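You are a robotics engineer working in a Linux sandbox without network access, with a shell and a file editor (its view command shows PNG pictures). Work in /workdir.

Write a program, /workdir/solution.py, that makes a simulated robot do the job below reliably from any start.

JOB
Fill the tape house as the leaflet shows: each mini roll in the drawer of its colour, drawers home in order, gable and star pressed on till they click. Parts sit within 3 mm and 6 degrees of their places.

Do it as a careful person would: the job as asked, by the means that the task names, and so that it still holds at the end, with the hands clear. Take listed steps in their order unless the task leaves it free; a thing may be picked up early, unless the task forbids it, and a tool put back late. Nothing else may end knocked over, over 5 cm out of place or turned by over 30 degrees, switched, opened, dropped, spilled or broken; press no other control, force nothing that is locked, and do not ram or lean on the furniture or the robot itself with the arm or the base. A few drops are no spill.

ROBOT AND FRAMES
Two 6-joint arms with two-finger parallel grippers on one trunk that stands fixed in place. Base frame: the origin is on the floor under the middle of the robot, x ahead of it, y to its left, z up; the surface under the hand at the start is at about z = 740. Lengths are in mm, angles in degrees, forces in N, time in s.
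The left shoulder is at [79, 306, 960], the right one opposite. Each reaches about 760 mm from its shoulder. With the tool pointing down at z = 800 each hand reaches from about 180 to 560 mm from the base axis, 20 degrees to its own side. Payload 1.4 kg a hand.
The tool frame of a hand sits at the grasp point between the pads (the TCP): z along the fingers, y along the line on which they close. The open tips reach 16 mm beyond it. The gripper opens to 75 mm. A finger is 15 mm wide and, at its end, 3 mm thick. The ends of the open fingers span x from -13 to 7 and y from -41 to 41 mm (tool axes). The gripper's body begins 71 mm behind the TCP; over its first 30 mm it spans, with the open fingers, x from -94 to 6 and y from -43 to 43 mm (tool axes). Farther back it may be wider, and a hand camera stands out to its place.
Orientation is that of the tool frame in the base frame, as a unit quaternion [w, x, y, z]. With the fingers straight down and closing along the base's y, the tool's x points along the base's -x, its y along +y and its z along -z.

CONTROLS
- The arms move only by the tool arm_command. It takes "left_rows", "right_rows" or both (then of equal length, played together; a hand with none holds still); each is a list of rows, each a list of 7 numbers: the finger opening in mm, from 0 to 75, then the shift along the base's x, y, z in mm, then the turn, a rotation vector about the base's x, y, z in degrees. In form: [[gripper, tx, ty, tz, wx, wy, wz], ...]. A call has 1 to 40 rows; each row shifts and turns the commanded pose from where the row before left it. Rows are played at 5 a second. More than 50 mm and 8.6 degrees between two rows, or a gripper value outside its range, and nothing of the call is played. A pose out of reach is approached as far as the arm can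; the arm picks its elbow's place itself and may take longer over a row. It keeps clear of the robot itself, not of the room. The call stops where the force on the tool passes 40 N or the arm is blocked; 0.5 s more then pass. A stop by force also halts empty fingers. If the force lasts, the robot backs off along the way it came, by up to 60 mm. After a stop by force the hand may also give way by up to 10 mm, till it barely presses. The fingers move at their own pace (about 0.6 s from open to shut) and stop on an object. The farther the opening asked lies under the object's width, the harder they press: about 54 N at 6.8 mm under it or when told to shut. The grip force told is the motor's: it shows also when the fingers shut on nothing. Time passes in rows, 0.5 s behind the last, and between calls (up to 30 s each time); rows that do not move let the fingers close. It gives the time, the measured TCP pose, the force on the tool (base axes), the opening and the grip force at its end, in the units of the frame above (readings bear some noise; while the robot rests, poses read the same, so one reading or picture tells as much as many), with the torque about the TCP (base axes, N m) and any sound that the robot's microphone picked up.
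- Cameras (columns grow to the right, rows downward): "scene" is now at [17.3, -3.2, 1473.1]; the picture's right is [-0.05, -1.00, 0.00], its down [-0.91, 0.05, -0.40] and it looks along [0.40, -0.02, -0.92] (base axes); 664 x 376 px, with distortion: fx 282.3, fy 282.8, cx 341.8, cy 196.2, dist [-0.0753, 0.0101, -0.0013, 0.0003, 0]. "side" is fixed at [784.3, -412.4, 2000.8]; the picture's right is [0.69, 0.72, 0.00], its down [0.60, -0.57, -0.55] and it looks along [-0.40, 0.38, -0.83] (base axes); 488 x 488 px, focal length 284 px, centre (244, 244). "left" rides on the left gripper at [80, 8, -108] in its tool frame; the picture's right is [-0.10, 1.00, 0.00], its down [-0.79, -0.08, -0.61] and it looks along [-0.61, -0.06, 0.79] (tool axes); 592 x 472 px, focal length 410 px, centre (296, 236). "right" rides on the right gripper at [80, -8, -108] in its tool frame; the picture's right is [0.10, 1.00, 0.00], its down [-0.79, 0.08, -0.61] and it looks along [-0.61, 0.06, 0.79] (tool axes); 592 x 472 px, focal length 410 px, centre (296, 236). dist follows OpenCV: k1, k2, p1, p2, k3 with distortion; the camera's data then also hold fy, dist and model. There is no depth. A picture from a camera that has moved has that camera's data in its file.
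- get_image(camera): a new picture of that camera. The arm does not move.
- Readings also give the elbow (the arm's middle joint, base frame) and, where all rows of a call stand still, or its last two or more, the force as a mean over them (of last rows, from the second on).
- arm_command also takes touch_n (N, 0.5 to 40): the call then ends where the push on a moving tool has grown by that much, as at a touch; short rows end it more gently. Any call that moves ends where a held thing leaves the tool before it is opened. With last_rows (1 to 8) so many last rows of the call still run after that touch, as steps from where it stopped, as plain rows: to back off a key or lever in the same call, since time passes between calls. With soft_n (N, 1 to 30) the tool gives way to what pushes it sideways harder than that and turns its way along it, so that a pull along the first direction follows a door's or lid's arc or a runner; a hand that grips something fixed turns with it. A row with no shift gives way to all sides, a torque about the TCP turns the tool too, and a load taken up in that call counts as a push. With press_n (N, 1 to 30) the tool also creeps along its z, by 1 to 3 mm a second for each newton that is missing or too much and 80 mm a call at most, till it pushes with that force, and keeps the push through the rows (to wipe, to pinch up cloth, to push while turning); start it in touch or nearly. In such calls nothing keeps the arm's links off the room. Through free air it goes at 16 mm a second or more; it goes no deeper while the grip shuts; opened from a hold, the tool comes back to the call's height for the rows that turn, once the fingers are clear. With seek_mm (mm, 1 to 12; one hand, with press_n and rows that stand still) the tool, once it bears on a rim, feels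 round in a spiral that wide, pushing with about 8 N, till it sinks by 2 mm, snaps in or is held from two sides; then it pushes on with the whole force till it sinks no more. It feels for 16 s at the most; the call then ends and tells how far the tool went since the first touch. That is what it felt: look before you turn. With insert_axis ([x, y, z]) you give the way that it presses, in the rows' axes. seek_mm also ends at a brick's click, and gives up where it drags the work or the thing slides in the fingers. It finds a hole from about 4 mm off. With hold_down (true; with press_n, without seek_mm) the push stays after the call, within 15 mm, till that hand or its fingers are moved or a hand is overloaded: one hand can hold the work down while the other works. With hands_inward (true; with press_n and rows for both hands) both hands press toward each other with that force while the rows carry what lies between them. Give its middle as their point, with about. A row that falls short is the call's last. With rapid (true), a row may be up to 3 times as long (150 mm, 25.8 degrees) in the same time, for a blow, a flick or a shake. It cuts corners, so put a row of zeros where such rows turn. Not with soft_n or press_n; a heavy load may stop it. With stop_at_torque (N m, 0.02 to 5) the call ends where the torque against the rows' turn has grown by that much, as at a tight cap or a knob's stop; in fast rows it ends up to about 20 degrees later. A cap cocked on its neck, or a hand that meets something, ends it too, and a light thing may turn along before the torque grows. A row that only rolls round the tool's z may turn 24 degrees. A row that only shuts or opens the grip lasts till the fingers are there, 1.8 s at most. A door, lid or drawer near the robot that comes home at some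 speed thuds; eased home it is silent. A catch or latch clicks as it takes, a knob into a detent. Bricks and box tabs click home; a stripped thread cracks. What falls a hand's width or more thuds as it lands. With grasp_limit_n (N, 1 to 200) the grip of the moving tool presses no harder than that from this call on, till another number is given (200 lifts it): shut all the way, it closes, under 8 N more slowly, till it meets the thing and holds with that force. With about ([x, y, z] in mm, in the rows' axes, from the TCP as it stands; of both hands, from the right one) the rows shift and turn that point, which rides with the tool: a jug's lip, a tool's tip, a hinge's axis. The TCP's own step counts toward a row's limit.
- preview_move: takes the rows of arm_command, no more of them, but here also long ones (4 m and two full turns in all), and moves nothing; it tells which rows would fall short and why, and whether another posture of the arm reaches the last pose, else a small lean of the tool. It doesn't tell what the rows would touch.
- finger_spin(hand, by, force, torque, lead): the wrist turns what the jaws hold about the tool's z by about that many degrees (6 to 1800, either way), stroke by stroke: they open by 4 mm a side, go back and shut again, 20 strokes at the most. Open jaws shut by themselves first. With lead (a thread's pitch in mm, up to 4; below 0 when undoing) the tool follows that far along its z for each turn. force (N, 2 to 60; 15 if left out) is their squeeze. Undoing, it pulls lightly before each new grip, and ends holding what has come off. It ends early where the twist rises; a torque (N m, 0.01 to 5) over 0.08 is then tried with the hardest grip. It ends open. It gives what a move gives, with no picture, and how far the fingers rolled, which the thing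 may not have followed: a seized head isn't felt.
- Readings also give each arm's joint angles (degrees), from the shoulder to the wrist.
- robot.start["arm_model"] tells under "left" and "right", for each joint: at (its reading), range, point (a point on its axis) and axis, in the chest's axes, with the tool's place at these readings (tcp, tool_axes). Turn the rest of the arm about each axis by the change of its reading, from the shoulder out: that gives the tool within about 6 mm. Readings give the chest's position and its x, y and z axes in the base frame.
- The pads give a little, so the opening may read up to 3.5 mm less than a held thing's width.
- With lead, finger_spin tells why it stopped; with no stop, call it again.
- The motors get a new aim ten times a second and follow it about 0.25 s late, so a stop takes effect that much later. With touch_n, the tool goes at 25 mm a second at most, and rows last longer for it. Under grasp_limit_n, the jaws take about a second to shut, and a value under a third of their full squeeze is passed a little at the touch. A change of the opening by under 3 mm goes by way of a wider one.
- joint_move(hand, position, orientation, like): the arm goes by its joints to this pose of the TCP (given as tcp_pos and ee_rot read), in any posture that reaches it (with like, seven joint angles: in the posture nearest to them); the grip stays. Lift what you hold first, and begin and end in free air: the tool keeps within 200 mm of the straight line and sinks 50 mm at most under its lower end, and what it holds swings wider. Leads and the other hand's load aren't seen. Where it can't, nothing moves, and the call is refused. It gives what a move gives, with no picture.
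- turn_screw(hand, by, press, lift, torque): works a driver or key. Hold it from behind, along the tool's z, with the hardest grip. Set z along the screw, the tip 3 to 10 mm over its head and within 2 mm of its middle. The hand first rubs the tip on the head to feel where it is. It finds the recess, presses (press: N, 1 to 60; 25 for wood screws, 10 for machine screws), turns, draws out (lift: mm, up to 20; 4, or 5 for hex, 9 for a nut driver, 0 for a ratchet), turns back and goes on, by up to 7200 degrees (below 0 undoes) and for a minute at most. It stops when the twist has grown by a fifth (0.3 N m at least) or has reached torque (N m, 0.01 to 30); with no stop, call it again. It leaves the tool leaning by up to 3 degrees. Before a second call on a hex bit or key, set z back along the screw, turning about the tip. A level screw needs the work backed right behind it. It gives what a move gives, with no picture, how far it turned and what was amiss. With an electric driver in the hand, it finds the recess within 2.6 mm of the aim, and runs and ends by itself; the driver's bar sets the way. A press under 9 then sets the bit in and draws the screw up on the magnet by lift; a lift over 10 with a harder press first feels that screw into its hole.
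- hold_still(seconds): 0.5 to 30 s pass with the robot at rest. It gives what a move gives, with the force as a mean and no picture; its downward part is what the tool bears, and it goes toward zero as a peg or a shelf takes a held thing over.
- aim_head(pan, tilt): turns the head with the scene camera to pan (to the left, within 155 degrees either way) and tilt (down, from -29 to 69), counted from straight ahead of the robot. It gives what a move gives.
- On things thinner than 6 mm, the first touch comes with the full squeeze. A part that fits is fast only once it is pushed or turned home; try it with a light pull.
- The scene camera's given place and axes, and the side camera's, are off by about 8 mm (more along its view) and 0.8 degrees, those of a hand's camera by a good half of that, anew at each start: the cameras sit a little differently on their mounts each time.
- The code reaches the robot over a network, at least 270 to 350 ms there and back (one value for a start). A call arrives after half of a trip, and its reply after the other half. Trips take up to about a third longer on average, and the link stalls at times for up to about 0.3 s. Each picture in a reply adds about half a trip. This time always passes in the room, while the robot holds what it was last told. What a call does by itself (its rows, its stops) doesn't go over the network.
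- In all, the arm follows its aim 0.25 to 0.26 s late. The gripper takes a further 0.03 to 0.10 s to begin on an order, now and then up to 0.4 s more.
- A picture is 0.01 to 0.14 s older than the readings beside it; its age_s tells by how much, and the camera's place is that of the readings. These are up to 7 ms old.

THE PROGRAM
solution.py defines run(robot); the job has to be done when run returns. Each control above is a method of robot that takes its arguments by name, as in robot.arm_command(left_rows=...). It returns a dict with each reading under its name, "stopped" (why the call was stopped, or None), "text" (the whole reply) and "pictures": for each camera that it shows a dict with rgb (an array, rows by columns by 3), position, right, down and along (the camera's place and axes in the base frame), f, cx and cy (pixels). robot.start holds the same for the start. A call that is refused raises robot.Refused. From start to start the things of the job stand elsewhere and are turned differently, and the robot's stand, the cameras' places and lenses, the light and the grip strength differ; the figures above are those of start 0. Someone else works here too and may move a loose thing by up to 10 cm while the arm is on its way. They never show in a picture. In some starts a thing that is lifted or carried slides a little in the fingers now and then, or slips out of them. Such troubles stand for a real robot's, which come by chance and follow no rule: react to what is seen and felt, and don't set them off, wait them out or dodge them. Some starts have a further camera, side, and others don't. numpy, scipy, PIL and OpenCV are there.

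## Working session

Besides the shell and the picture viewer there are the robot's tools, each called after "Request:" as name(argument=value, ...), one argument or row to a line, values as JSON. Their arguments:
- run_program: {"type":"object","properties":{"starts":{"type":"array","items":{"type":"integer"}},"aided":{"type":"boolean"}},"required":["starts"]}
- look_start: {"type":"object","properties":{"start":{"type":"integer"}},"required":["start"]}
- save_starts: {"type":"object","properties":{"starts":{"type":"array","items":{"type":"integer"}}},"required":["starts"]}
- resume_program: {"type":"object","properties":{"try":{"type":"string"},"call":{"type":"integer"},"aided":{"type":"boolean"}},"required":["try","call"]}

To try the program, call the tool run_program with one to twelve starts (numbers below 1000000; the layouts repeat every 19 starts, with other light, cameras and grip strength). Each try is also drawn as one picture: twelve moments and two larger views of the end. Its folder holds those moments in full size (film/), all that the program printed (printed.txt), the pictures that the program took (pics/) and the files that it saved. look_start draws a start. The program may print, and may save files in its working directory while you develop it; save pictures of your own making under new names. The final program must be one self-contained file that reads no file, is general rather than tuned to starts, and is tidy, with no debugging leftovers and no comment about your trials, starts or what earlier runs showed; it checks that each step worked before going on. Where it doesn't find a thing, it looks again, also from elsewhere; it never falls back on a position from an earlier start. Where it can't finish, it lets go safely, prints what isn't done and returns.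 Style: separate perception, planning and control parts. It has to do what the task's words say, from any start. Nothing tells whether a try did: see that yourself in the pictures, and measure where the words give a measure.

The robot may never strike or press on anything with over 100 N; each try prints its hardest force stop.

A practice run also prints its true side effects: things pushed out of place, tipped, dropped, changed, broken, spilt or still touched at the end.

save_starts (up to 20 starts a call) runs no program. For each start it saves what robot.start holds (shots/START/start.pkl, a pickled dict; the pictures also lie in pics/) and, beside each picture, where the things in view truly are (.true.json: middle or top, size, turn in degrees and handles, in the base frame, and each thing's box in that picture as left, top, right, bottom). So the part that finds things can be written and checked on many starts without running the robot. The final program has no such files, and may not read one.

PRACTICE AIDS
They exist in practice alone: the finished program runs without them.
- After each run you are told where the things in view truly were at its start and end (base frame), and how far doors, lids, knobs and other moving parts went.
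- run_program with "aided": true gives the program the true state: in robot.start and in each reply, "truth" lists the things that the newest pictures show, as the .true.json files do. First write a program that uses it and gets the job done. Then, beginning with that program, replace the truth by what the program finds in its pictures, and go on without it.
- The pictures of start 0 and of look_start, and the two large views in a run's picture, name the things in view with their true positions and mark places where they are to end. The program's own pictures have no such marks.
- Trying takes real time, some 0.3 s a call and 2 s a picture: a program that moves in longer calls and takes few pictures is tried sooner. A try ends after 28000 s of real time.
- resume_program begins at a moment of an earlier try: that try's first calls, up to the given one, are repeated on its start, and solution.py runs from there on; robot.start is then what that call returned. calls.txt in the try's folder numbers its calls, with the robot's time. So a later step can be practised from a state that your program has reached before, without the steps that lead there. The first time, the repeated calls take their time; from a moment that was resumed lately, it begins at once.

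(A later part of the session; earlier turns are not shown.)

```bash
cd /workdir/dev; SC=0.8 COLS=3 python3 sh1.py ../runs/019_start11 277 281 285 289 297 301 | cut -c1-200
```

```text
277 [("gable's rest", None, None, 0), ('gable', None, np.float64(0.54), 0)]
281 [("gable's rest", None, None, 0), ('gable', None, np.float64(0.54), 0)]
285 [("gable's rest", None, None, 0), ('gable', None, None, 0), ('drawer', 'purple', np.float64(0.78), 0)]
289 [('roll', 'red', None, 0), ('roll', 'green', np.float64(0.64), 0), ('drawer', 'white', None, 0), ('roll', 'orange', None, 0), ('house', None, np.float64(0.53), 0), ("gable's rest", None, np.float6
297 [("gable's rest", None, None, 0), ('gable', None, np.float64(0.68), 0)]
301 [("gable's rest", None, None, 0), ('gable', None, None, 0), ('drawer', 'purple', np.float64(0.77), 0)]
```

View /workdir/v/a.png

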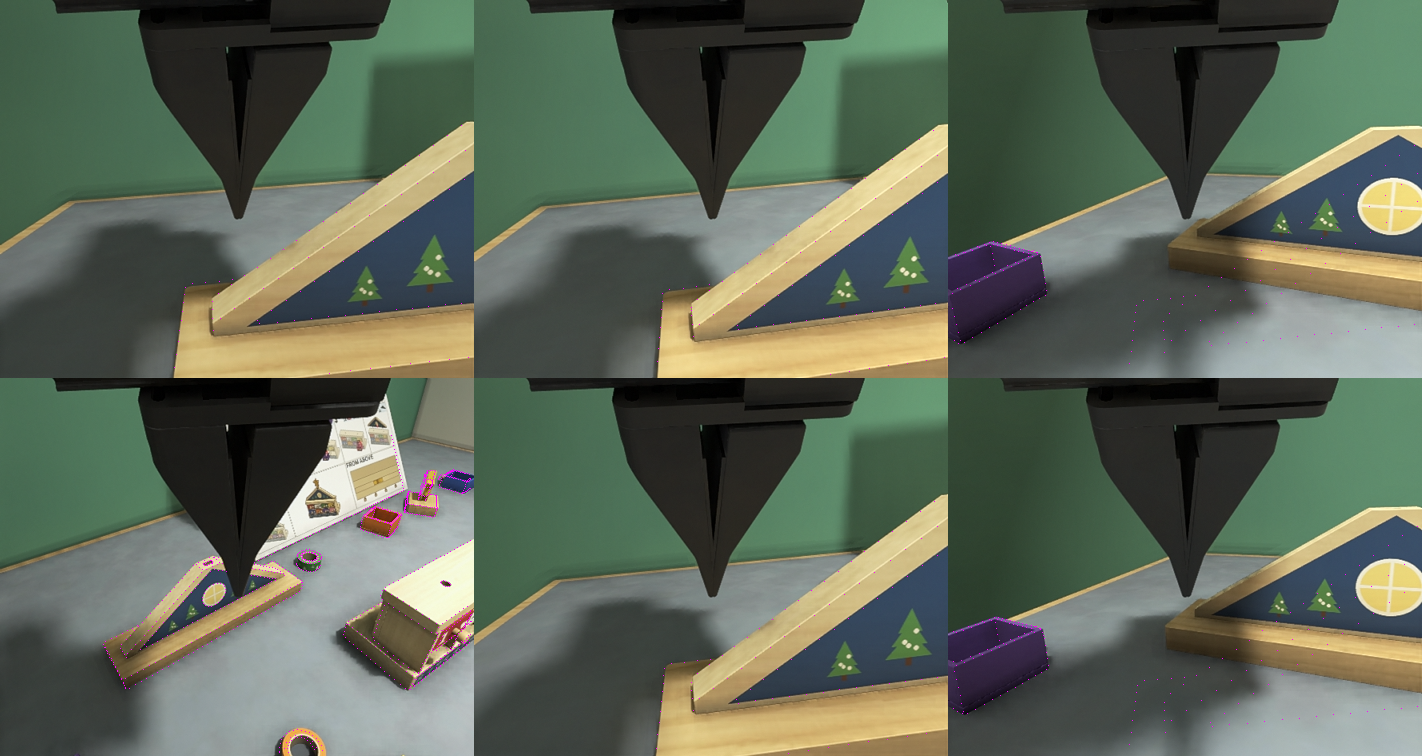

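```bash
cd /workdir/runs; for s in 1 18; do echo == $s; sed -n '/mount gable/,$p' 019_start$s/notes.txt | grep -v "clasp\|release\|set_down\|nudge\|str err" | tail -7 | cut -c1-140; done; cd ../dev; SC=0.8 COLS=3 python3 sh1.py ../runs/019_start0 256 259 260 | cut -c1-200; cp ../v/a.png /tmp/a0.png;  n=$(grep "gable does not" ../runs/019_start18/notes.txt | head -1 | sed 's/^\[\([0-9]*\).*/\1/'); SC=0.8 COLS=3 python3 sh1.py ../runs/019_start18 $((n-3)) $((n-1)) $n | cut -c1-200; python3 -c "
import cv2,numpy as np
a,b=cv2.imread('/tmp/a0.png'),cv2.imread('/workdir/v/a.png');cv2.imwrite('/workdir/v/a.png',np.hstack([a[:,:948],b[:,-474:]]))"
```

```text
== 1
[301 498] put_back gable's rest
[301 498] slide gable's rest Move(left c55 w0 tilt38 -> [610. 245.] yaw-9 [])
[303 505]    see gable's rest 0.48/0.36 m0
[305 507]    see gable's rest 0.42/0.36 m0
[307 510]    see gable's rest 0.44/0.36 m0
[309 512]    see gable's rest 0.49/0.37 m0
[314 520]    see gable's rest 0.41/0.53 m0
== 18
[231 404] put_back gable's rest
[231 404] slide gable's rest Move(left c49 w0 tilt38 -> [700. 292.] yaw36 [])
[233 410]    see gable's rest None m0
[236 413]    see gable's rest None m1
[238 416]    see gable's rest None m1
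[240 419]    see gable's rest None m1
[245 426]    see gable's rest 0.58/0.38 m0
256 [("gable's rest", None, np.float64(0.57), 0), ('gable', None, None, np.int64(1)), ('roll', 'orange', np.float64(0.59), 0), ('drawer', 'purple', np.float64(0.74), 0)]
259 [('roll', 'red', np.float64(0.77), 0), ('roll', 'blue', np.float64(0.61), 0), ('drawer', 'white', None, 0), ("gable's rest", None, None, 0), ('gable', None, None, np.int64(1)), ('drawer', 'blue', 
260 [('roll', 'red', np.float64(0.76), 0), ('roll', 'blue', np.float64(0.59), 0), ('drawer', 'white', None, 0), ("gable's rest", None, None, 0), ('gable', None, None, np.int64(1)), ('drawer', 'blue', 
FAILED g the gable does not show where it should
FAILED g there is no way to put the gable's rest back
calls 261 t 501.9 cpu 48
228 [('roll', 'yellow', np.float64(0.73), 0), ('leaflet', None, np.float64(0.95), 0), ("gable's rest", None, np.float64(0.41), 0), ('gable', None, None, np.int64(2))]
230 [('leaflet', None, np.float64(0.78), 0), ("gable's rest", None, None, 0), ('gable', None, None, np.int64(2))]
231 [('leaflet', None, np.float64(0.78), 0), ("gable's rest", None, None, 0), ('gable', None, None, np.int64(2))]
FAILED g the gable does not show where it should
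```

View /workdir/v/a.png

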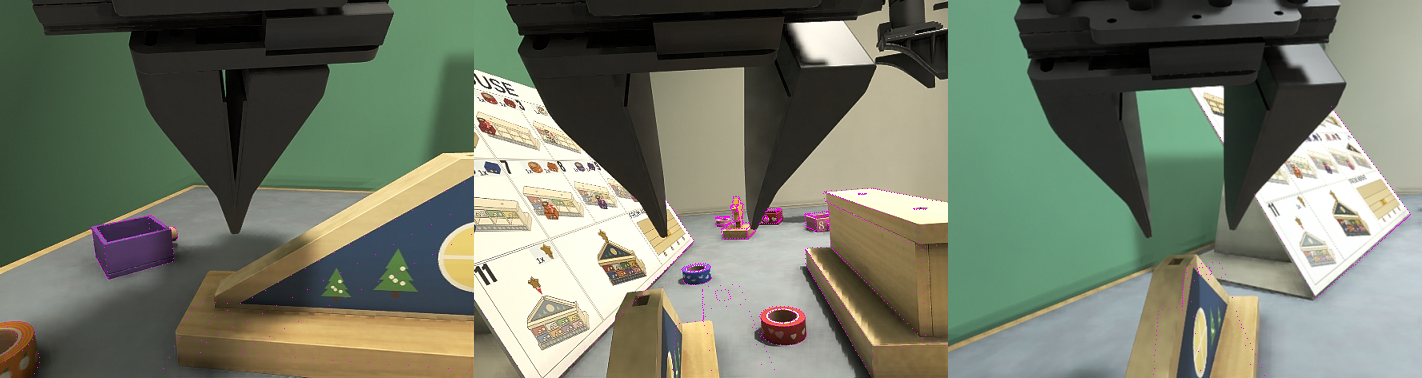

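```bash
cd /workdir/runs; tail -12 019_start7/notes.txt | cut -c1-150 | grep -v "^    \|\^"; grep -v "^ " 019_start14/notes.txt | tail -22 | cut -c1-140; cd ../dev; cat > m6.py <<'E'
from replay import *
def setup(G):
    sv=G['survey']
    def survey(W):
        G['WW']=W;return sv(W)
    G['survey']=survey
G=replay(sys.argv[1],int(sys.argv[2]),src='/workdir/solution.py' if '-n' in sys.argv else None,setup=setup,quiet=True);W=G['WW']
print([G['NOUNS'].get(s,'full') for s in G['missing_shapes'](W)],W.rims)
for t in W.things: print(t,t.pose[:2,3].round(),round(G['yaw_of'](t.pose)),t.seen,t.missed,end='; ')
print([a.pose[:3,3] for a in W.arms])
E
python3 m6.py ../runs/019_start7 4; python3 m6.py ../runs/019_start6 80
```

```text
  File "solution.py", line 2490, in survey
  File "solution.py", line 2468, in first_looks
  File "solution.py", line 2105, in travel
<run_path>.NoWay: the left arm finds no clear way

[51 102] bring_house
[51 102] carry_out red roll Move(left c38 w35 tilt0 -> [400. 250.] yaw0 [])
[51 102] pick left red roll Grasp(w35 tilt0)
[54 111]    see red roll 0.51/0.83 m0
[55 114]    str err [-0.6 -0.6  0.2 -0.1 -0.1  0.1] w54.9
[57 114] !! the red roll does not show where it should
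[57 114]    see red roll None m5
[57 114] find red roll
[59 119] bring_house
[59 119] carry_out red roll Move(left c37 w35 tilt0 -> [400. 250.] yaw0 [])
[59 119] pick left red roll Grasp(w35 tilt0)
[61 124]    see red roll 0.51/0.90 m0
[62 126]    str err [-1.2  0.4 -3.4  0.2  0.3  0. ] w54.9
[64 126] !! the red roll does not show where it should
[64 126]    see red roll None m5
[64 126] Traceback (most recent call last):
<run_path>.Trouble: the red roll does not show where it should

sol.NoWay: the left arm finds no clear way
calls 3 t 2.0 cpu 2
['roll', 'drawer', 'leaflet', 'full', 'full', 'house'] {1: (np.float32(6.0), np.float64(462.0), np.float64(-0.08000000000000004))}
orange roll [395. 320.] 0 1 0; red roll [535. 252.] 0 1 0; orange drawer [445. 203.] -13 1 0; white drawer [544. 123.] -167 1 0; gable's rest [663. 108.] 1 1 0; gable [663. 108.] 1 0 0; [array([ 284.9,  428.3, 1016. ]), array([ 315.6, -231.9, 1015.7])]
sol.Trouble: not all parts of the kit can be found
calls 78 t 177.2 cpu 27
['full'] {1: (np.float32(12.0), np.float64(680.0), np.float64(-8.326672684688674e-17)), -1: (np.float32(9.0), np.float64(-474.99999999999994), np.float64(-0.020000000000000073))}
orange roll [465. 347.] 0 5 0; red roll [459. 559.] 0 5 0; purple drawer [322. 264.] -76 7 0; red drawer [ 592. -160.] -11 11 0; orange drawer [585. 280.] 178 12 0; green drawer [509. -60.] -16 16 0; white drawer [699.  89.] 83 18 0; house [472.  83.] 117 21 0; star's block [599. -51.] 5 15 0; star [600. -51.] 6 14 0; leaflet [759.  56.] 2 17 0; blue roll [ 340. -106.] 0 7 0; yellow roll [620. 110.] 0 17 0; pink roll [ 425. -386.] 0 3 0; purple roll [ 396. -231.] 0 3 0; white roll [404. -37.] 0 9 0; pink drawer [ 309. -269.] 123 8 0; blue drawer [ 682. -276.] -128 9 0; green roll [582. 611.] 0 4 0; yellow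 drawer [439. 422.] -12 6 0; [array([592.4, 166.7, 888.4]), array([ 246. , -338.9, 1010.4])]
```

```bash
cd /workdir/dev; python3 - <<'E'
import pickle,glob
print([(f[15:-10],{k:(int(v[0]),int(v[1]+500*v[2])) for k,v in pickle.load(open(f,'rb'))[2].items()}) for f in sorted(glob.glob('../runs/019*/world.pkl'))])
E
cat > m7.py <<'E'
from replay import *
def setup(G):
    ob=G['World'].observe
    def observe(s,arm,pic,wanted=()):
        v=ob(s,arm,pic,wanted);P=G['carry'](G['inverse'](arm.camera),np.array([[748,411,770.]]));u=pic.pixels(P)[0]
        if (u>0).all() and (u<pic.size).all(): print(G['R'].n,u.round(),P[0,2].round(),end='; ')
        return v
    G['World'].observe=observe
replay('../runs/019_start6',80,setup=setup,quiet=True)
E
python3 m7.py; ls ../runs/019_start7/pics
```

```text
[('rt0', {1: (12, 488), -1: (18, -674)}), ('rt1', {1: (12, 539), -1: (8, -632)}), ('rt10', {1: (16, 623), -1: (13, -542)}), ('rt11', {1: (11, 488), -1: (18, -680)}), ('rt13', {1: (12, 644), -1: (18, -524)}), ('rt14', {1: (18, 536), -1: (18, -635)}), ('rt16', {1: (16, 638), -1: (17, -533)}), ('rt18', {1: (11, 533), -1: (11, -632)}), ('rt3', {1: (14, 542), -1: (18, -623)}), ('rt5', {1: (13, 539), -1: (14, -632)})]
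3 [272. 409.] 624.0; 10 [508. 256.] 726.0; 12 [477. 468.] 770.0; 14 [269. 403.] 436.0; 16 [168. 222.] 388.0; 18 [330. 371.] 589.0; 25 [103. 370.] 637.0; 29 [416. 221.] 463.0; 37 [333. 166.] 329.0; 39 [205. 374.] 588.0; 49 [124. 323.] 637.0; 51 [297. 386.] 692.0; 61 [324. 270.] 576.0; 63 [317. 273.] 578.0; 69 [122. 272.] 676.0; 74 [559. 310.] 487.0; 78 [524. 184.] 373.0; sol.Trouble: not all parts of the kit can be found
calls 78 t 177.2 cpu 26
000_left.json
000_left.png
000_right.json
000_right.png
000_scene.json
000_scene.png
000_side.json
000_side.png
001_left.json
001_left.png
003_left.json
003_left.png
```

```bash
cd /workdir/dev; ls ../runs/019_start6/pics | grep png | sed -n '8,20p' | tr '\n' ' '; python3 - <<'E'
import cv2,numpy as np,glob
fs=['../runs/019_start7/pics/003_left.png']+[glob.glob('../runs/019_start6/pics/%03d_*.png'%n)[0] for n in(14,78)]
cv2.imwrite('../v/a.png',np.hstack([cv2.resize(cv2.imread(f)[::-1,::-1],None,fx=.75,fy=.75,interpolation=cv2.INTER_AREA) for f in fs]))
E
```

```text
007_right.png 009_right.png 012_right.png 014_right.png 017_left.png 019_left.png 022_left.png 024_left.png 027_right.png 031_right.png 034_right.png 036_left.png 039_right.png 
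```

View /workdir/v/a.png

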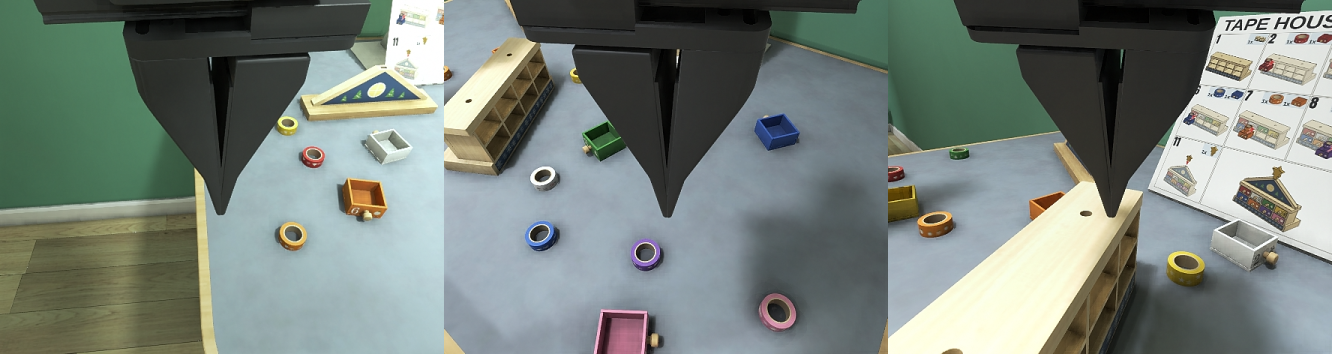

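```bash
cd /workdir/dev; cat > m7.py <<'E'
from replay import *
import lib
ims=[]
def setup(G):
    fs=G['World'].first_sighting;S=G['Sighting']
    def first(s,view,thing,place,finder):
        log=[]
        def S2(*a): log.append(S(*a));return log[-1]
        G['Sighting']=S2;r=fs(s,view,thing,place,finder);G['Sighting']=S
        if thing.shape is G['FULL_HOLDER'] and place[1,3]>250 and place[0,3]>600: print(G['R'].n,place[:2,3].round(),round(G['yaw_of'](place)),[np.round([x.support,x.balance,x.share],2).tolist() for x in log],r is not None)
        return r
    G['World'].first_sighting=first
    ob=G['World'].observe
    def observe(s,arm,pic,wanted=()):
        v=ob(s,arm,pic,wanted)
        if G['R'].n in(16,29,37): ims.append(lib.draw(pic,[(t.shape,v.guess(t)) for t in s.things],.75,None,screens=v.hands()))
        return v
    G['World'].observe=observe
replay('../runs/019_start6',80,setup=setup,quiet=True);lib.tile(ims,3)
E
python3 m7.py
```

```text
5 [870. 254.] 96 [[0.31, 0.29, 1.0], [0.27, 0.27, 1.0]] False
16 [683. 429.] 156 [[0.47, 0.26, 0.9], [0.35, 0.19, 0.92]] False
16 [803. 345.] 88 [[0.11, 0.07, 1.0], [0.11, 0.07, 1.0]] False
16 [799. 321.] 96 [[0.25, 0.12, 0.96], [0.19, 0.13, 0.97]] False
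29 [696. 427.] 156 [[0.22, 0.16, 1.0], [0.37, 0.31, 0.98]] False
29 [796. 395.] 116 [[0.11, 0.09, 1.0], [0.12, 0.1, 1.0]] False
29 [884. 487.] 84 [[0.06, 0.04, 1.0], [0.08, 0.07, 1.0]] False
37 [696. 433.] 156 [[0.36, 0.26, 0.99], [0.33, 0.25, 0.99]] False
37 [828. 477.] 40 [[0.12, 0.03, 0.99], [0.15, 0.03, 1.0]] False
53 [756. 372.] 120 [[0.26, 0.11, 0.72], [0.19, 0.11, 0.74]] False
53 [720. 352.] 120 [[0.1, 0.03, 0.86], [0.1, 0.03, 0.85]] False
53 [840. 276.] 96 [[0.13, 0.11, 0.76], [0.14, 0.11, 0.79]] False
61 [685. 433.] 156 [[0.11, 0.09, 0.79], [0.13, 0.08, 0.79]] False
74 [743. 390.] 140 [[0.29, 0.21, 0.72], [0.23, 0.18, 0.71]] False
78 [745. 416.] 144 [[0.23, 0.2, 0.91], [0.44, 0.38, 0.86]] False
78 [809. 500.] 144 [[0.12, 0.06, 1.0], [0.12, 0.02, 0.99]] False
sol.Trouble: not all parts of the kit can be found
calls 78 t 177.2 cpu 28
```

View /workdir/v/a.png

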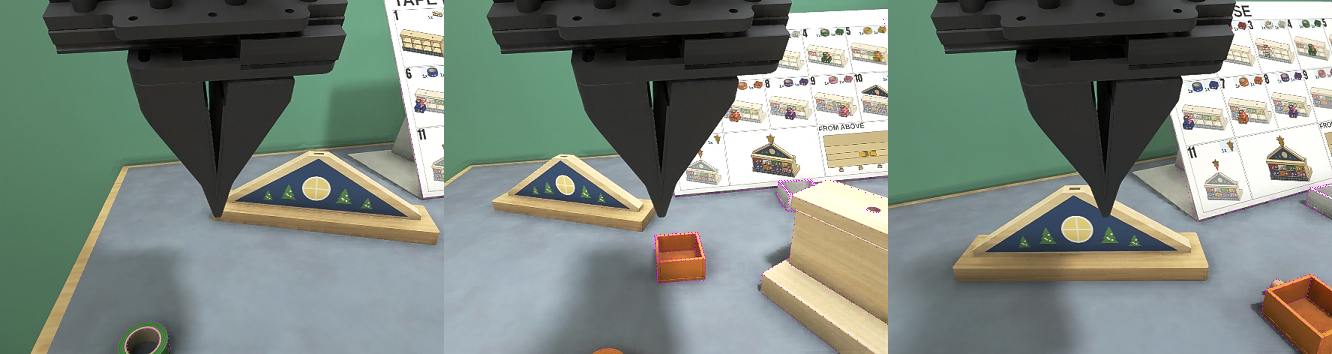

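```bash
cd /workdir/dev; ./e <<'E'
sub('50','''            noise = (0.8 * finder.cell) ** 2 * np.eye(2)
''','''            noise = (14.0 if shape is FULL_HOLDER else 0.8 * finder.cell) ** 2 * np.eye(2)
''','''        guess, doubt, screens = view.guess(thing), view.doubt(thing), view.screens(but=thing)
''','''        shape = self.sought_as(thing)
        guess, doubt = view.guess(thing), view.doubt(thing)
        screens = view.screens(but=self.family(thing) if shape in STANDS else [thing])
''','''        sighting = Sighting(view.picture, thing.shape, guess, doubt, screens)
        if sighting.share < 0.18''','''        sighting = Sighting(view.picture, shape, guess, doubt, screens)
        if sighting.share < 0.18''','''        least = LEAST_SUPPORT[thing.shape]
''','''        least = LEAST_SUPPORT[shape]
''','''second = Sighting(view.picture, thing.shape, guess''','''second = Sighting(view.picture, shape, guess''',
'''    def screens(self, but=None):''','''    def screens(self, but=()):''','''if thing is not but and not thing.missed]''','''if thing not in but and not thing.missed]''')
sub('60','''                           for part in hand_parts(other.pose, other.opening)]
''','''                           for part in hand_parts(other.pose, other.opening)]
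        points, radii = self.balls(arm.pose[None], arm.joints[None], np.array([arm.opening]))
        self.beyond_rim = max(RIM_WIDTH, (radii - world.inside_rims(points)).max() + 3.0)
''','inside = self.world.inside_rims(points) + RIM_WIDTH - radii','inside = self.world.inside_rims(points) + self.beyond_rim - radii',
'''    """The room that an arm, and what it holds, has among the things."""''','''    """The room that an arm, and what it holds, has among the things.

    A wall may stand at the table's rim, unless the arm already is beyond it.
    """''')
sub('64','((13 + 15 * slant, end * 100, 21.0) if full','((13 + 24 * slant, end * 75, 21.0) if full')
sub('75','''    unseen[0].missed += LOST
''','''    lost = unseen[0] if isinstance(unseen[0].root, Arm) else unseen[0].root
    lost.missed += LOST
''','''        thing.put_on_table(move.goal, sliding(6.0, 5.0))
        arm.follow(tools, speed=50.0, touching=True)
    rise(arm, grasp.lift)
    arm.look(arm.world.sought_as(thing))
    watch(arm, thing)
''','''        thing.put_on_table(move.goal, sliding(20.0, 15.0))
        thing.missed = LOST
        arm.follow(tools, speed=40.0, touching=True)
    rise(arm, grasp.lift)
    if grasp.width:
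        watch(arm, thing)
    else:
        arm.look()
        find(arm.world, thing)
''')
E
sh mk.sh e15.py; sed -i "s/replay('..\/runs\/019_start6',80,/replay('..\/runs\/019_start6',17,src='\/workdir\/solution.py',/" m7.py; python3 m7.py; SC=2 CROP='(170,430,110,330)' COLS=3 python3 sh1.py ../runs/019_start14 54 56 61 | cut -c1-250
```

```text
5 [870. 254.] 96 [[0.31, 0.24, 1.0], [0.18, 0.17, 1.0]] False
16 [684. 428.] 156 [[0.47, 0.31, 0.91], [0.46, 0.36, 0.93]] False
16 [804. 344.] 88 [[0.24, 0.1, 0.9], [0.22, 0.12, 0.9]] False
16 [800. 320.] 96 [[0.26, 0.13, 0.96], [0.26, 0.19, 0.87]] False
54 [('roll', 'orange', np.float64(0.78), 0), ('roll', 'red', np.float64(0.51), 0), ('drawer', 'white', None, 0), ("gable's rest", None, np.float64(0.58), 0), ('gable', None, None, 0), ('leaflet', None, None, 0), ('house', None, None, 0)]
56 [('roll', 'orange', np.float64(0.76), 0), ('roll', 'red', None, 0), ('drawer', 'white', None, 0), ("gable's rest", None, None, 0), ('gable', None, None, 0), ('leaflet', None, None, 0), ('house', None, None, 0)]
61 [('roll', 'orange', np.float64(0.79), 0), ('roll', 'red', np.float64(0.51), 0), ('drawer', 'white', None, 0), ("gable's rest", None, np.float64(0.61), 0), ('gable', None, None, 0), ('leaflet', None, None, 0), ('house', None, None, 0)]
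```

View /workdir/v/a.png

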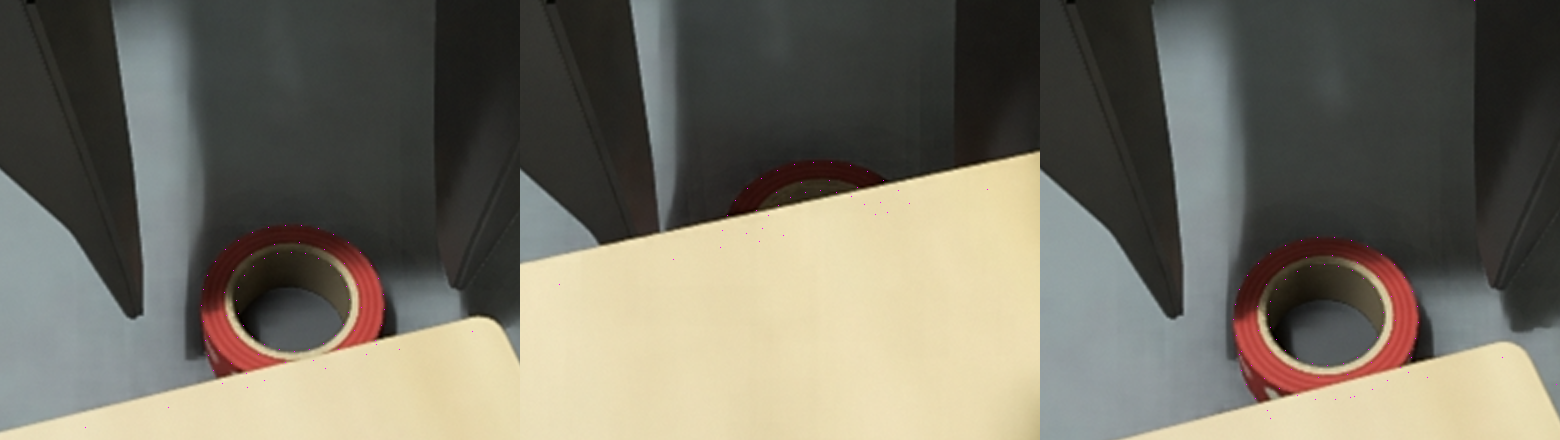

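```bash
cd /workdir/dev; ./e <<'E'
sub('50','(14.0 if shape is FULL_HOLDER else 0.8 * finder.cell) ** 2','((2.0 if shape is FULL_HOLDER else 0.8) * finder.cell) ** 2')
sub('40','class LeafletFinder(Finder):','''class HolderFinder(Finder):
    """From low down, the long edges of the gable's rest are easily confused, so places along the view are tried too."""

    def candidates(self, picture, camera, hidden):
        places = super().candidates(picture, camera, hidden)
        for best in places[:1]:
            away = (best - camera)[:2, 3] / gap(best, camera)
            places[1:1] = [shift(*way * away) @ best for way in (22, 44, 66, -22, -44)]
        return places


class LeafletFinder(Finder):''','FULL_HOLDER: Finder(FULL_HOLDER,','FULL_HOLDER: HolderFinder(FULL_HOLDER,')
sub('60','''def to_polar(''','''    def blind(self, tools):
        """Whether the house stands between the camera and the fingers at each tool pose."""
        sight = np.linspace(self.arm.mount[:3, 3], (0, 0, 10), 12)[:-3]
        return room_among([part for part in self.obstacles if part[0] is HOUSE], carry(tools, sight)) < 8


def to_polar(''','''        return room


    def blind''','''        return room

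    def blind''')
sub('64','''    costs = strain(space.arm, tools)
''','''    costs = strain(space.arm, tools) + 40.0 * space.blind(tools)
''')
sub('75','''    if grasp.width:
        settle(arm, tool, [thing], 2.0, tries=1)''','''    if grasp.width and not Space(arm.world, arm, [thing]).blind(arm.pose[None])[0]:
        settle(arm, tool, [thing], 2.0, tries=1)''','''    rise(arm, height, speed=40.0)
    watch(arm, thing)''','''    rise(arm, height, speed=40.0)
    if not Space(arm.world, arm).blind(arm.pose[None])[0]:
        watch(arm, thing)''')
E
sh mk.sh e15.py; python3 m7.py;  cd ../runs; cat 019_*/notes.txt | grep -c "^\[.*\] centre"; for s in 0 1 3 5 10 11 13 16 18; do echo -n "$s: "; sed '/mount gable/,$d' 019_start$s/notes.txt | grep "off_aim\|!!\|\] run\|\] stow\|\] push_home\| centre " | sed 's/^\[\([0-9]*\) [0-9]*\] */\1:/; s/off_aim //; s/ left.*//; s/ right.*//; s/  */ /g' | uniq | tr '\n' ' ' | cut -c1-420; echo; done
```

```text
5 [870. 254.] 96 [[0.3, 0.25, 1.0], [0.18, 0.17, 1.0]] False
16 [684. 428.] 156 [[0.47, 0.31, 0.91], [0.47, 0.36, 0.93]] False
16 [703. 418.] 156 [[0.66, 0.56, 0.93], [0.74, 0.67, 0.95]] True
10
0: 83:stow white 152:[0.3 0.5] 160:run 173:push_home 179:stow green 205:[ 0.3 -0.2] 214:run 229:push_home 

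1: 79:stow red 147:[-0.8 0.4] 154:run 167:push_home 173:stow white 175:!! the white drawer has moved 175:stow white 215:[0.4 1. ] 225:run 242:push_home 

3: 69:stow red 113:!! the red drawer does not show where it should 119:stow red 154:[-1.5 -0.4] 154:centre 162:[-1.4 -1.1] 162:centre 170:[-0.6 -0.6] 178:run 191:push_home 197:stow white 227:[ 1.2 -0.3] 234:run 265:push_home 

5: 75:stow white 135:[-0.2 0.4] 143:run 156:push_home 162:stow yellow 191:[-0.4 -1.1] 198:run 213:push_home 

10: 133:stow red 175:[ 0.4 -1. ] 184:run 205:push_home 211:stow white 253:[-1.5 0.8] 253:centre 268:!! the white roll does not show where it should 268:stow white 281:[0. 0.] 288:run 305:push_home 

11: 98:stow red 155:[-0.1 1.3] 164:run 183:push_home 189:stow white 232:[ 1.5 -1. ] 232:centre 246:[-0.9 -0.6] 254:run 269:push_home 

13: 107:stow red 141:[-1.4 -0.6] 141:centre 156:[-0.1 0. ] 165:run 196:push_home 202:stow green 251:[-2.3 -1.3] 251:centre 264:[-0.3 -1. ] 272:run 287:push_home 

16: 56:stow red 123:[ 0.9 -1.9] 123:centre 140:[ 0.6 -1.6] 140:centre 160:[-5. -3.2] 160:centre 182:run 195:push_home 202:!! the red drawer does not show where it should 202:stow red 202:push_home 207:stow white 247:!! the white drawer does not show where it should 253:stow white 277:[ 1.2 -0.1] 286:run 301:push_home 

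18: 46:stow red 105:[-0.1 -1.4] 112:run 127:push_home 133:stow white 161:[0.4 2. ] 161:centre 171:[-0.2 0.7] 179:run 192:push_home 
```

```bash
cd /workdir/dev; ls; wc -l src/*
```

```text
a1.py
a10.py
a2.py
a3.py
a4.py
a5.py
a6.py
a7.py
a8.py
a9.py
b1.py
b2.py
ba1.pkl
ba2.pkl
ba3_-1.5.pkl
ba3_-1.pkl
ba3_-2.5.pkl
c1.py
c2.pkl
c2.py
c3.py
c4.py
c5.py
c6.pkl
c6.py
c7.py
cams.pkl
cmd.py
d1.py
d10.py
d2.pkl
d2.py
d3.py
d4.py
d5.py
d6.pkl
d6.py
d7.py
d8.py
d9.py
e
e1.py
e10.py
e11.py
e12.py
e13.py
e14.py
e15.py
e2.py
e3.py
e4.py
e5.py
e6.py
e7.py
e8.py
e9.py
ed.py
f1.py
f2.py
f3.py
f4.py
f5.py
f6.pkl
f6.py
f7.py
f8.py
g1.py
g2.pkl
g2.py
g2a.pkl
g3.py
g4.py
g5.py
g6.py
g7.py
grid.py
h1.py
h2.py
h3.py
h4.py
h5.py
h6.pkl
h6.py
h7.py
h8.py
inn.py
j1.pkl
j1.py
j2.py
j3.py
j4.py
j5.py
k1.py
k2.py
k3.py
k4.py
k5.py
k6.py
k7.py
kin0.py
lay.py
lib.py
lib0.py
m1.py
m2.py
m3.py
m4.py
m5.py
m6.py
m7.py
mk.sh
mkx.sh
mock.py
mont.py
old
rec.py
replay.py
sg.py
sh1.py
shp0.py
src
t1.py
top.py
tops.py
tr.py
trk0.py
tx.py
x_base.py
    14 src/00_head.py
   226 src/10_geometry.py
   113 src/20_shapes.py
   185 src/30_kinematics.py
   324 src/40_vision.py
   129 src/45_estimate.py
   293 src/50_world.py
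   185 src/60_routes.py
   289 src/64_moves.py
   196 src/66_steps.py
   171 src/70_control.py
   319 src/75_skills.py
    80 src/80_survey.py
   170 src/85_job.py
  2694 total
```

```bash
cd /workdir/dev; cat src/85_job*
```

```text
# =============================================================================
# The job
# =============================================================================

class Job:
    """The steps of the job. Each starts from the things as they are known, so each can be tried again."""

    def __init__(self, world):
        self.world = world
        self.kit = survey(world)
        self.house = self.kit[HOUSE]
        self.homes = {self.house: WORK_PLACE}

    def work_zone(self):
        return WORK_ZONE, self.house.pose if astray(self.house.pose) < 30 else WORK_PLACE

    def in_work_zone(self, thing):
        return room_among([self.work_zone()], skin_of([thing], np.eye(4))[None])[0] < 0

    def clear(self, thing, shunned=()):
        carry_out(thing, required(plan_clearing(self.world, thing, [self.work_zone(), *shunned]), f"move the {thing}"))

    def slide(self, thing, move):
        """Slides a thing, or else first lifts what is in its way."""
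        self.homes.setdefault(thing, thing.pose)
        for blocker in move.blockers:
            self.clear(blocker, [swept(self.world, thing, move, 40.0)])
        if not move.blockers:
            slide(thing, move)

    def bring_house(self):
        for _ in range(12):
            if astray(self.house.pose) < 22:
                return
            self.slide(self.house, required(plan_house_slide(self.world, self.house), "bring the house within reach"))
        raise Trouble("the house does not come within reach")

    def clear_work_zone(self, but=None):
        for thing in self.world.things:
            if thing.shape in SMALL and not thing.bearer and thing is not but and self.in_work_zone(thing):
                self.clear(thing)

    def fetch(self, thing):
        """Draws a small part nearer, and slides large things out of its way, till it can be taken."""
        for _ in range(14):
            if graspable(self.world, thing):
                return
            move = plan_fetching(self.world, thing)
            if move:
                self.slide(thing, move)
            else:
                self.make_way(*required(plan_way(self.world, thing), f"get at the {thing}"))
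        raise Trouble(f"the {thing} does not come within reach")

    def make_way(self, thing, way):
        home = self.homes.get(thing, thing.pose)
        zones = [way] if thing is self.house else [way, self.work_zone()]

        def score(places):
            return 3.0 * intrusion(zones, thing.shape, places) + 0.2 * displacement(thing.shape, places, home)

        move = plan_slide(self.world, thing, shoves(self.world, thing, home), score, 5.0)
        self.slide(thing, required(move, f"move the {thing} aside"))

    def gather(self):
        """Brings near those small parts that could not be taken with the house at its work place."""
        world = self.world
        parts = [thing for thing in world.things if thing.shape in SMALL and not thing.bearer]
        for thing in sorted(parts, key=lambda thing: remoteness(world, thing.pose[None])[0]):
            if not handy(world, self.house, thing):
                self.fetch(thing)
                self.clear(thing)

    def fill(self, colour):
        world, roll, drawer = self.world, self.kit[ROLL, colour], self.kit[DRAWER, colour]
        if roll.bearer is drawer:
            return
        self.clear_work_zone(but=drawer)
        self.fetch(roll)
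        for _ in range(6):
            ready = plan_stowing(world, self.house, drawer)[0] < 60
            move = ready and plan_drop(world, roll, drawer)
            if move and (move.cost < 60 or at_station(self.house, drawer)):
                yaw = yaw_of(inverse(drawer.pose) @ move.goal)
                pick(move.arm, roll, move.grasp)
                return drop_in(move.arm, drawer, yaw)
            if ready and at_station(self.house, drawer):
                self.clear(roll)
            else:
                self.present(drawer)
        raise Trouble(f"the {roll} and its drawer do not come together")

    def centre(self, colour):
        roll, drawer = self.kit[ROLL, colour], self.kit[DRAWER, colour]
        for allowed in (1.5, 1.7, 1.9):
            if np.linalg.norm(off_aim(roll)) < allowed:
                return
            arm, seat = required(plan_centring(self.world, drawer, off_aim(roll)), f"centre the {roll}")
            centre(arm, roll, seat)

    def present(self, drawer):
        self.fetch(drawer)
        move = plan_station(self.world, self.house, drawer)
        if move:
            carry_out(drawer, move)
        else:
            self.clear(drawer)

    def stow(self, colour):
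        world, drawer = self.world, self.kit[DRAWER, colour]
        if drawer.bearer is not self.house:
            self.bring_house()
            self.fill(colour)
            self.centre(colour)
            for _ in range(3):
                if plan_stowing(world, self.house, drawer)[0] > 60:
                    self.present(drawer)
            _, arm, side = plan_stowing(world, self.house, drawer)
            pick(required(arm, f"put the {drawer} in"), drawer, STOWING_GRASP)
            Entry(arm, self.house, side).run()
        arm = min(world.arms, key=lambda one: gap(one.pose, drawer.pose))
        push_home(arm, self.house, drawer)

    def mount(self, part, bearer):
        """Puts the gable or the star on its bearer."""
        world = self.world
        for _ in range(8):
            move = plan_mounting(world, part, bearer)
            if move and move.cost < 110:
                break
            offering = plan_offering(world, part, bearer)
            making_room = offering or plan_making_room(world, self.house, part, bearer)
            if making_room is None:
                break
            self.slide(part.bearer if offering else self.house, making_room)
        move = required(move, f"take the {part}")
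        seat = inverse(bearer.pose) @ move.goal
        pick(move.arm, part, move.grasp, PEG + 12.0)
        Fitting(move.arm, bearer, seat).run()

    def put_back(self, stand):
        home = self.homes.get(stand, stand.pose)
        for _ in range(8):
            if out_of_place(stand.pose, home) < 1.0:
                return
            self.slide(stand, required(plan_return(self.world, stand, home), f"put the {stand} back"))
        raise Trouble(f"the {stand} does not go back to its place")

    def recover(self):
        """Empties the hands and finds what is missed, so that any step can begin."""
        for arm in self.world.arms:
            if arm.load and arm.opening < arm.grasp.width - 6.0:
                lose(arm)
            if arm.load:
                set_down(arm, required(plan_setting_down(self.world, arm), f"set the {arm.load} down"))
        for thing in self.kit.values():
            if thing.missed >= LOST and not thing.bearer and thing.shape is not LEAFLET:
                find(self.world, thing)

    def persist(self, step, *arguments):
        for left in range(TRIES, -1, -1):
            try:
                self.recover()
                return step(*arguments)
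            except Trouble:
                if not left:
                    raise


TRIES = 8
```

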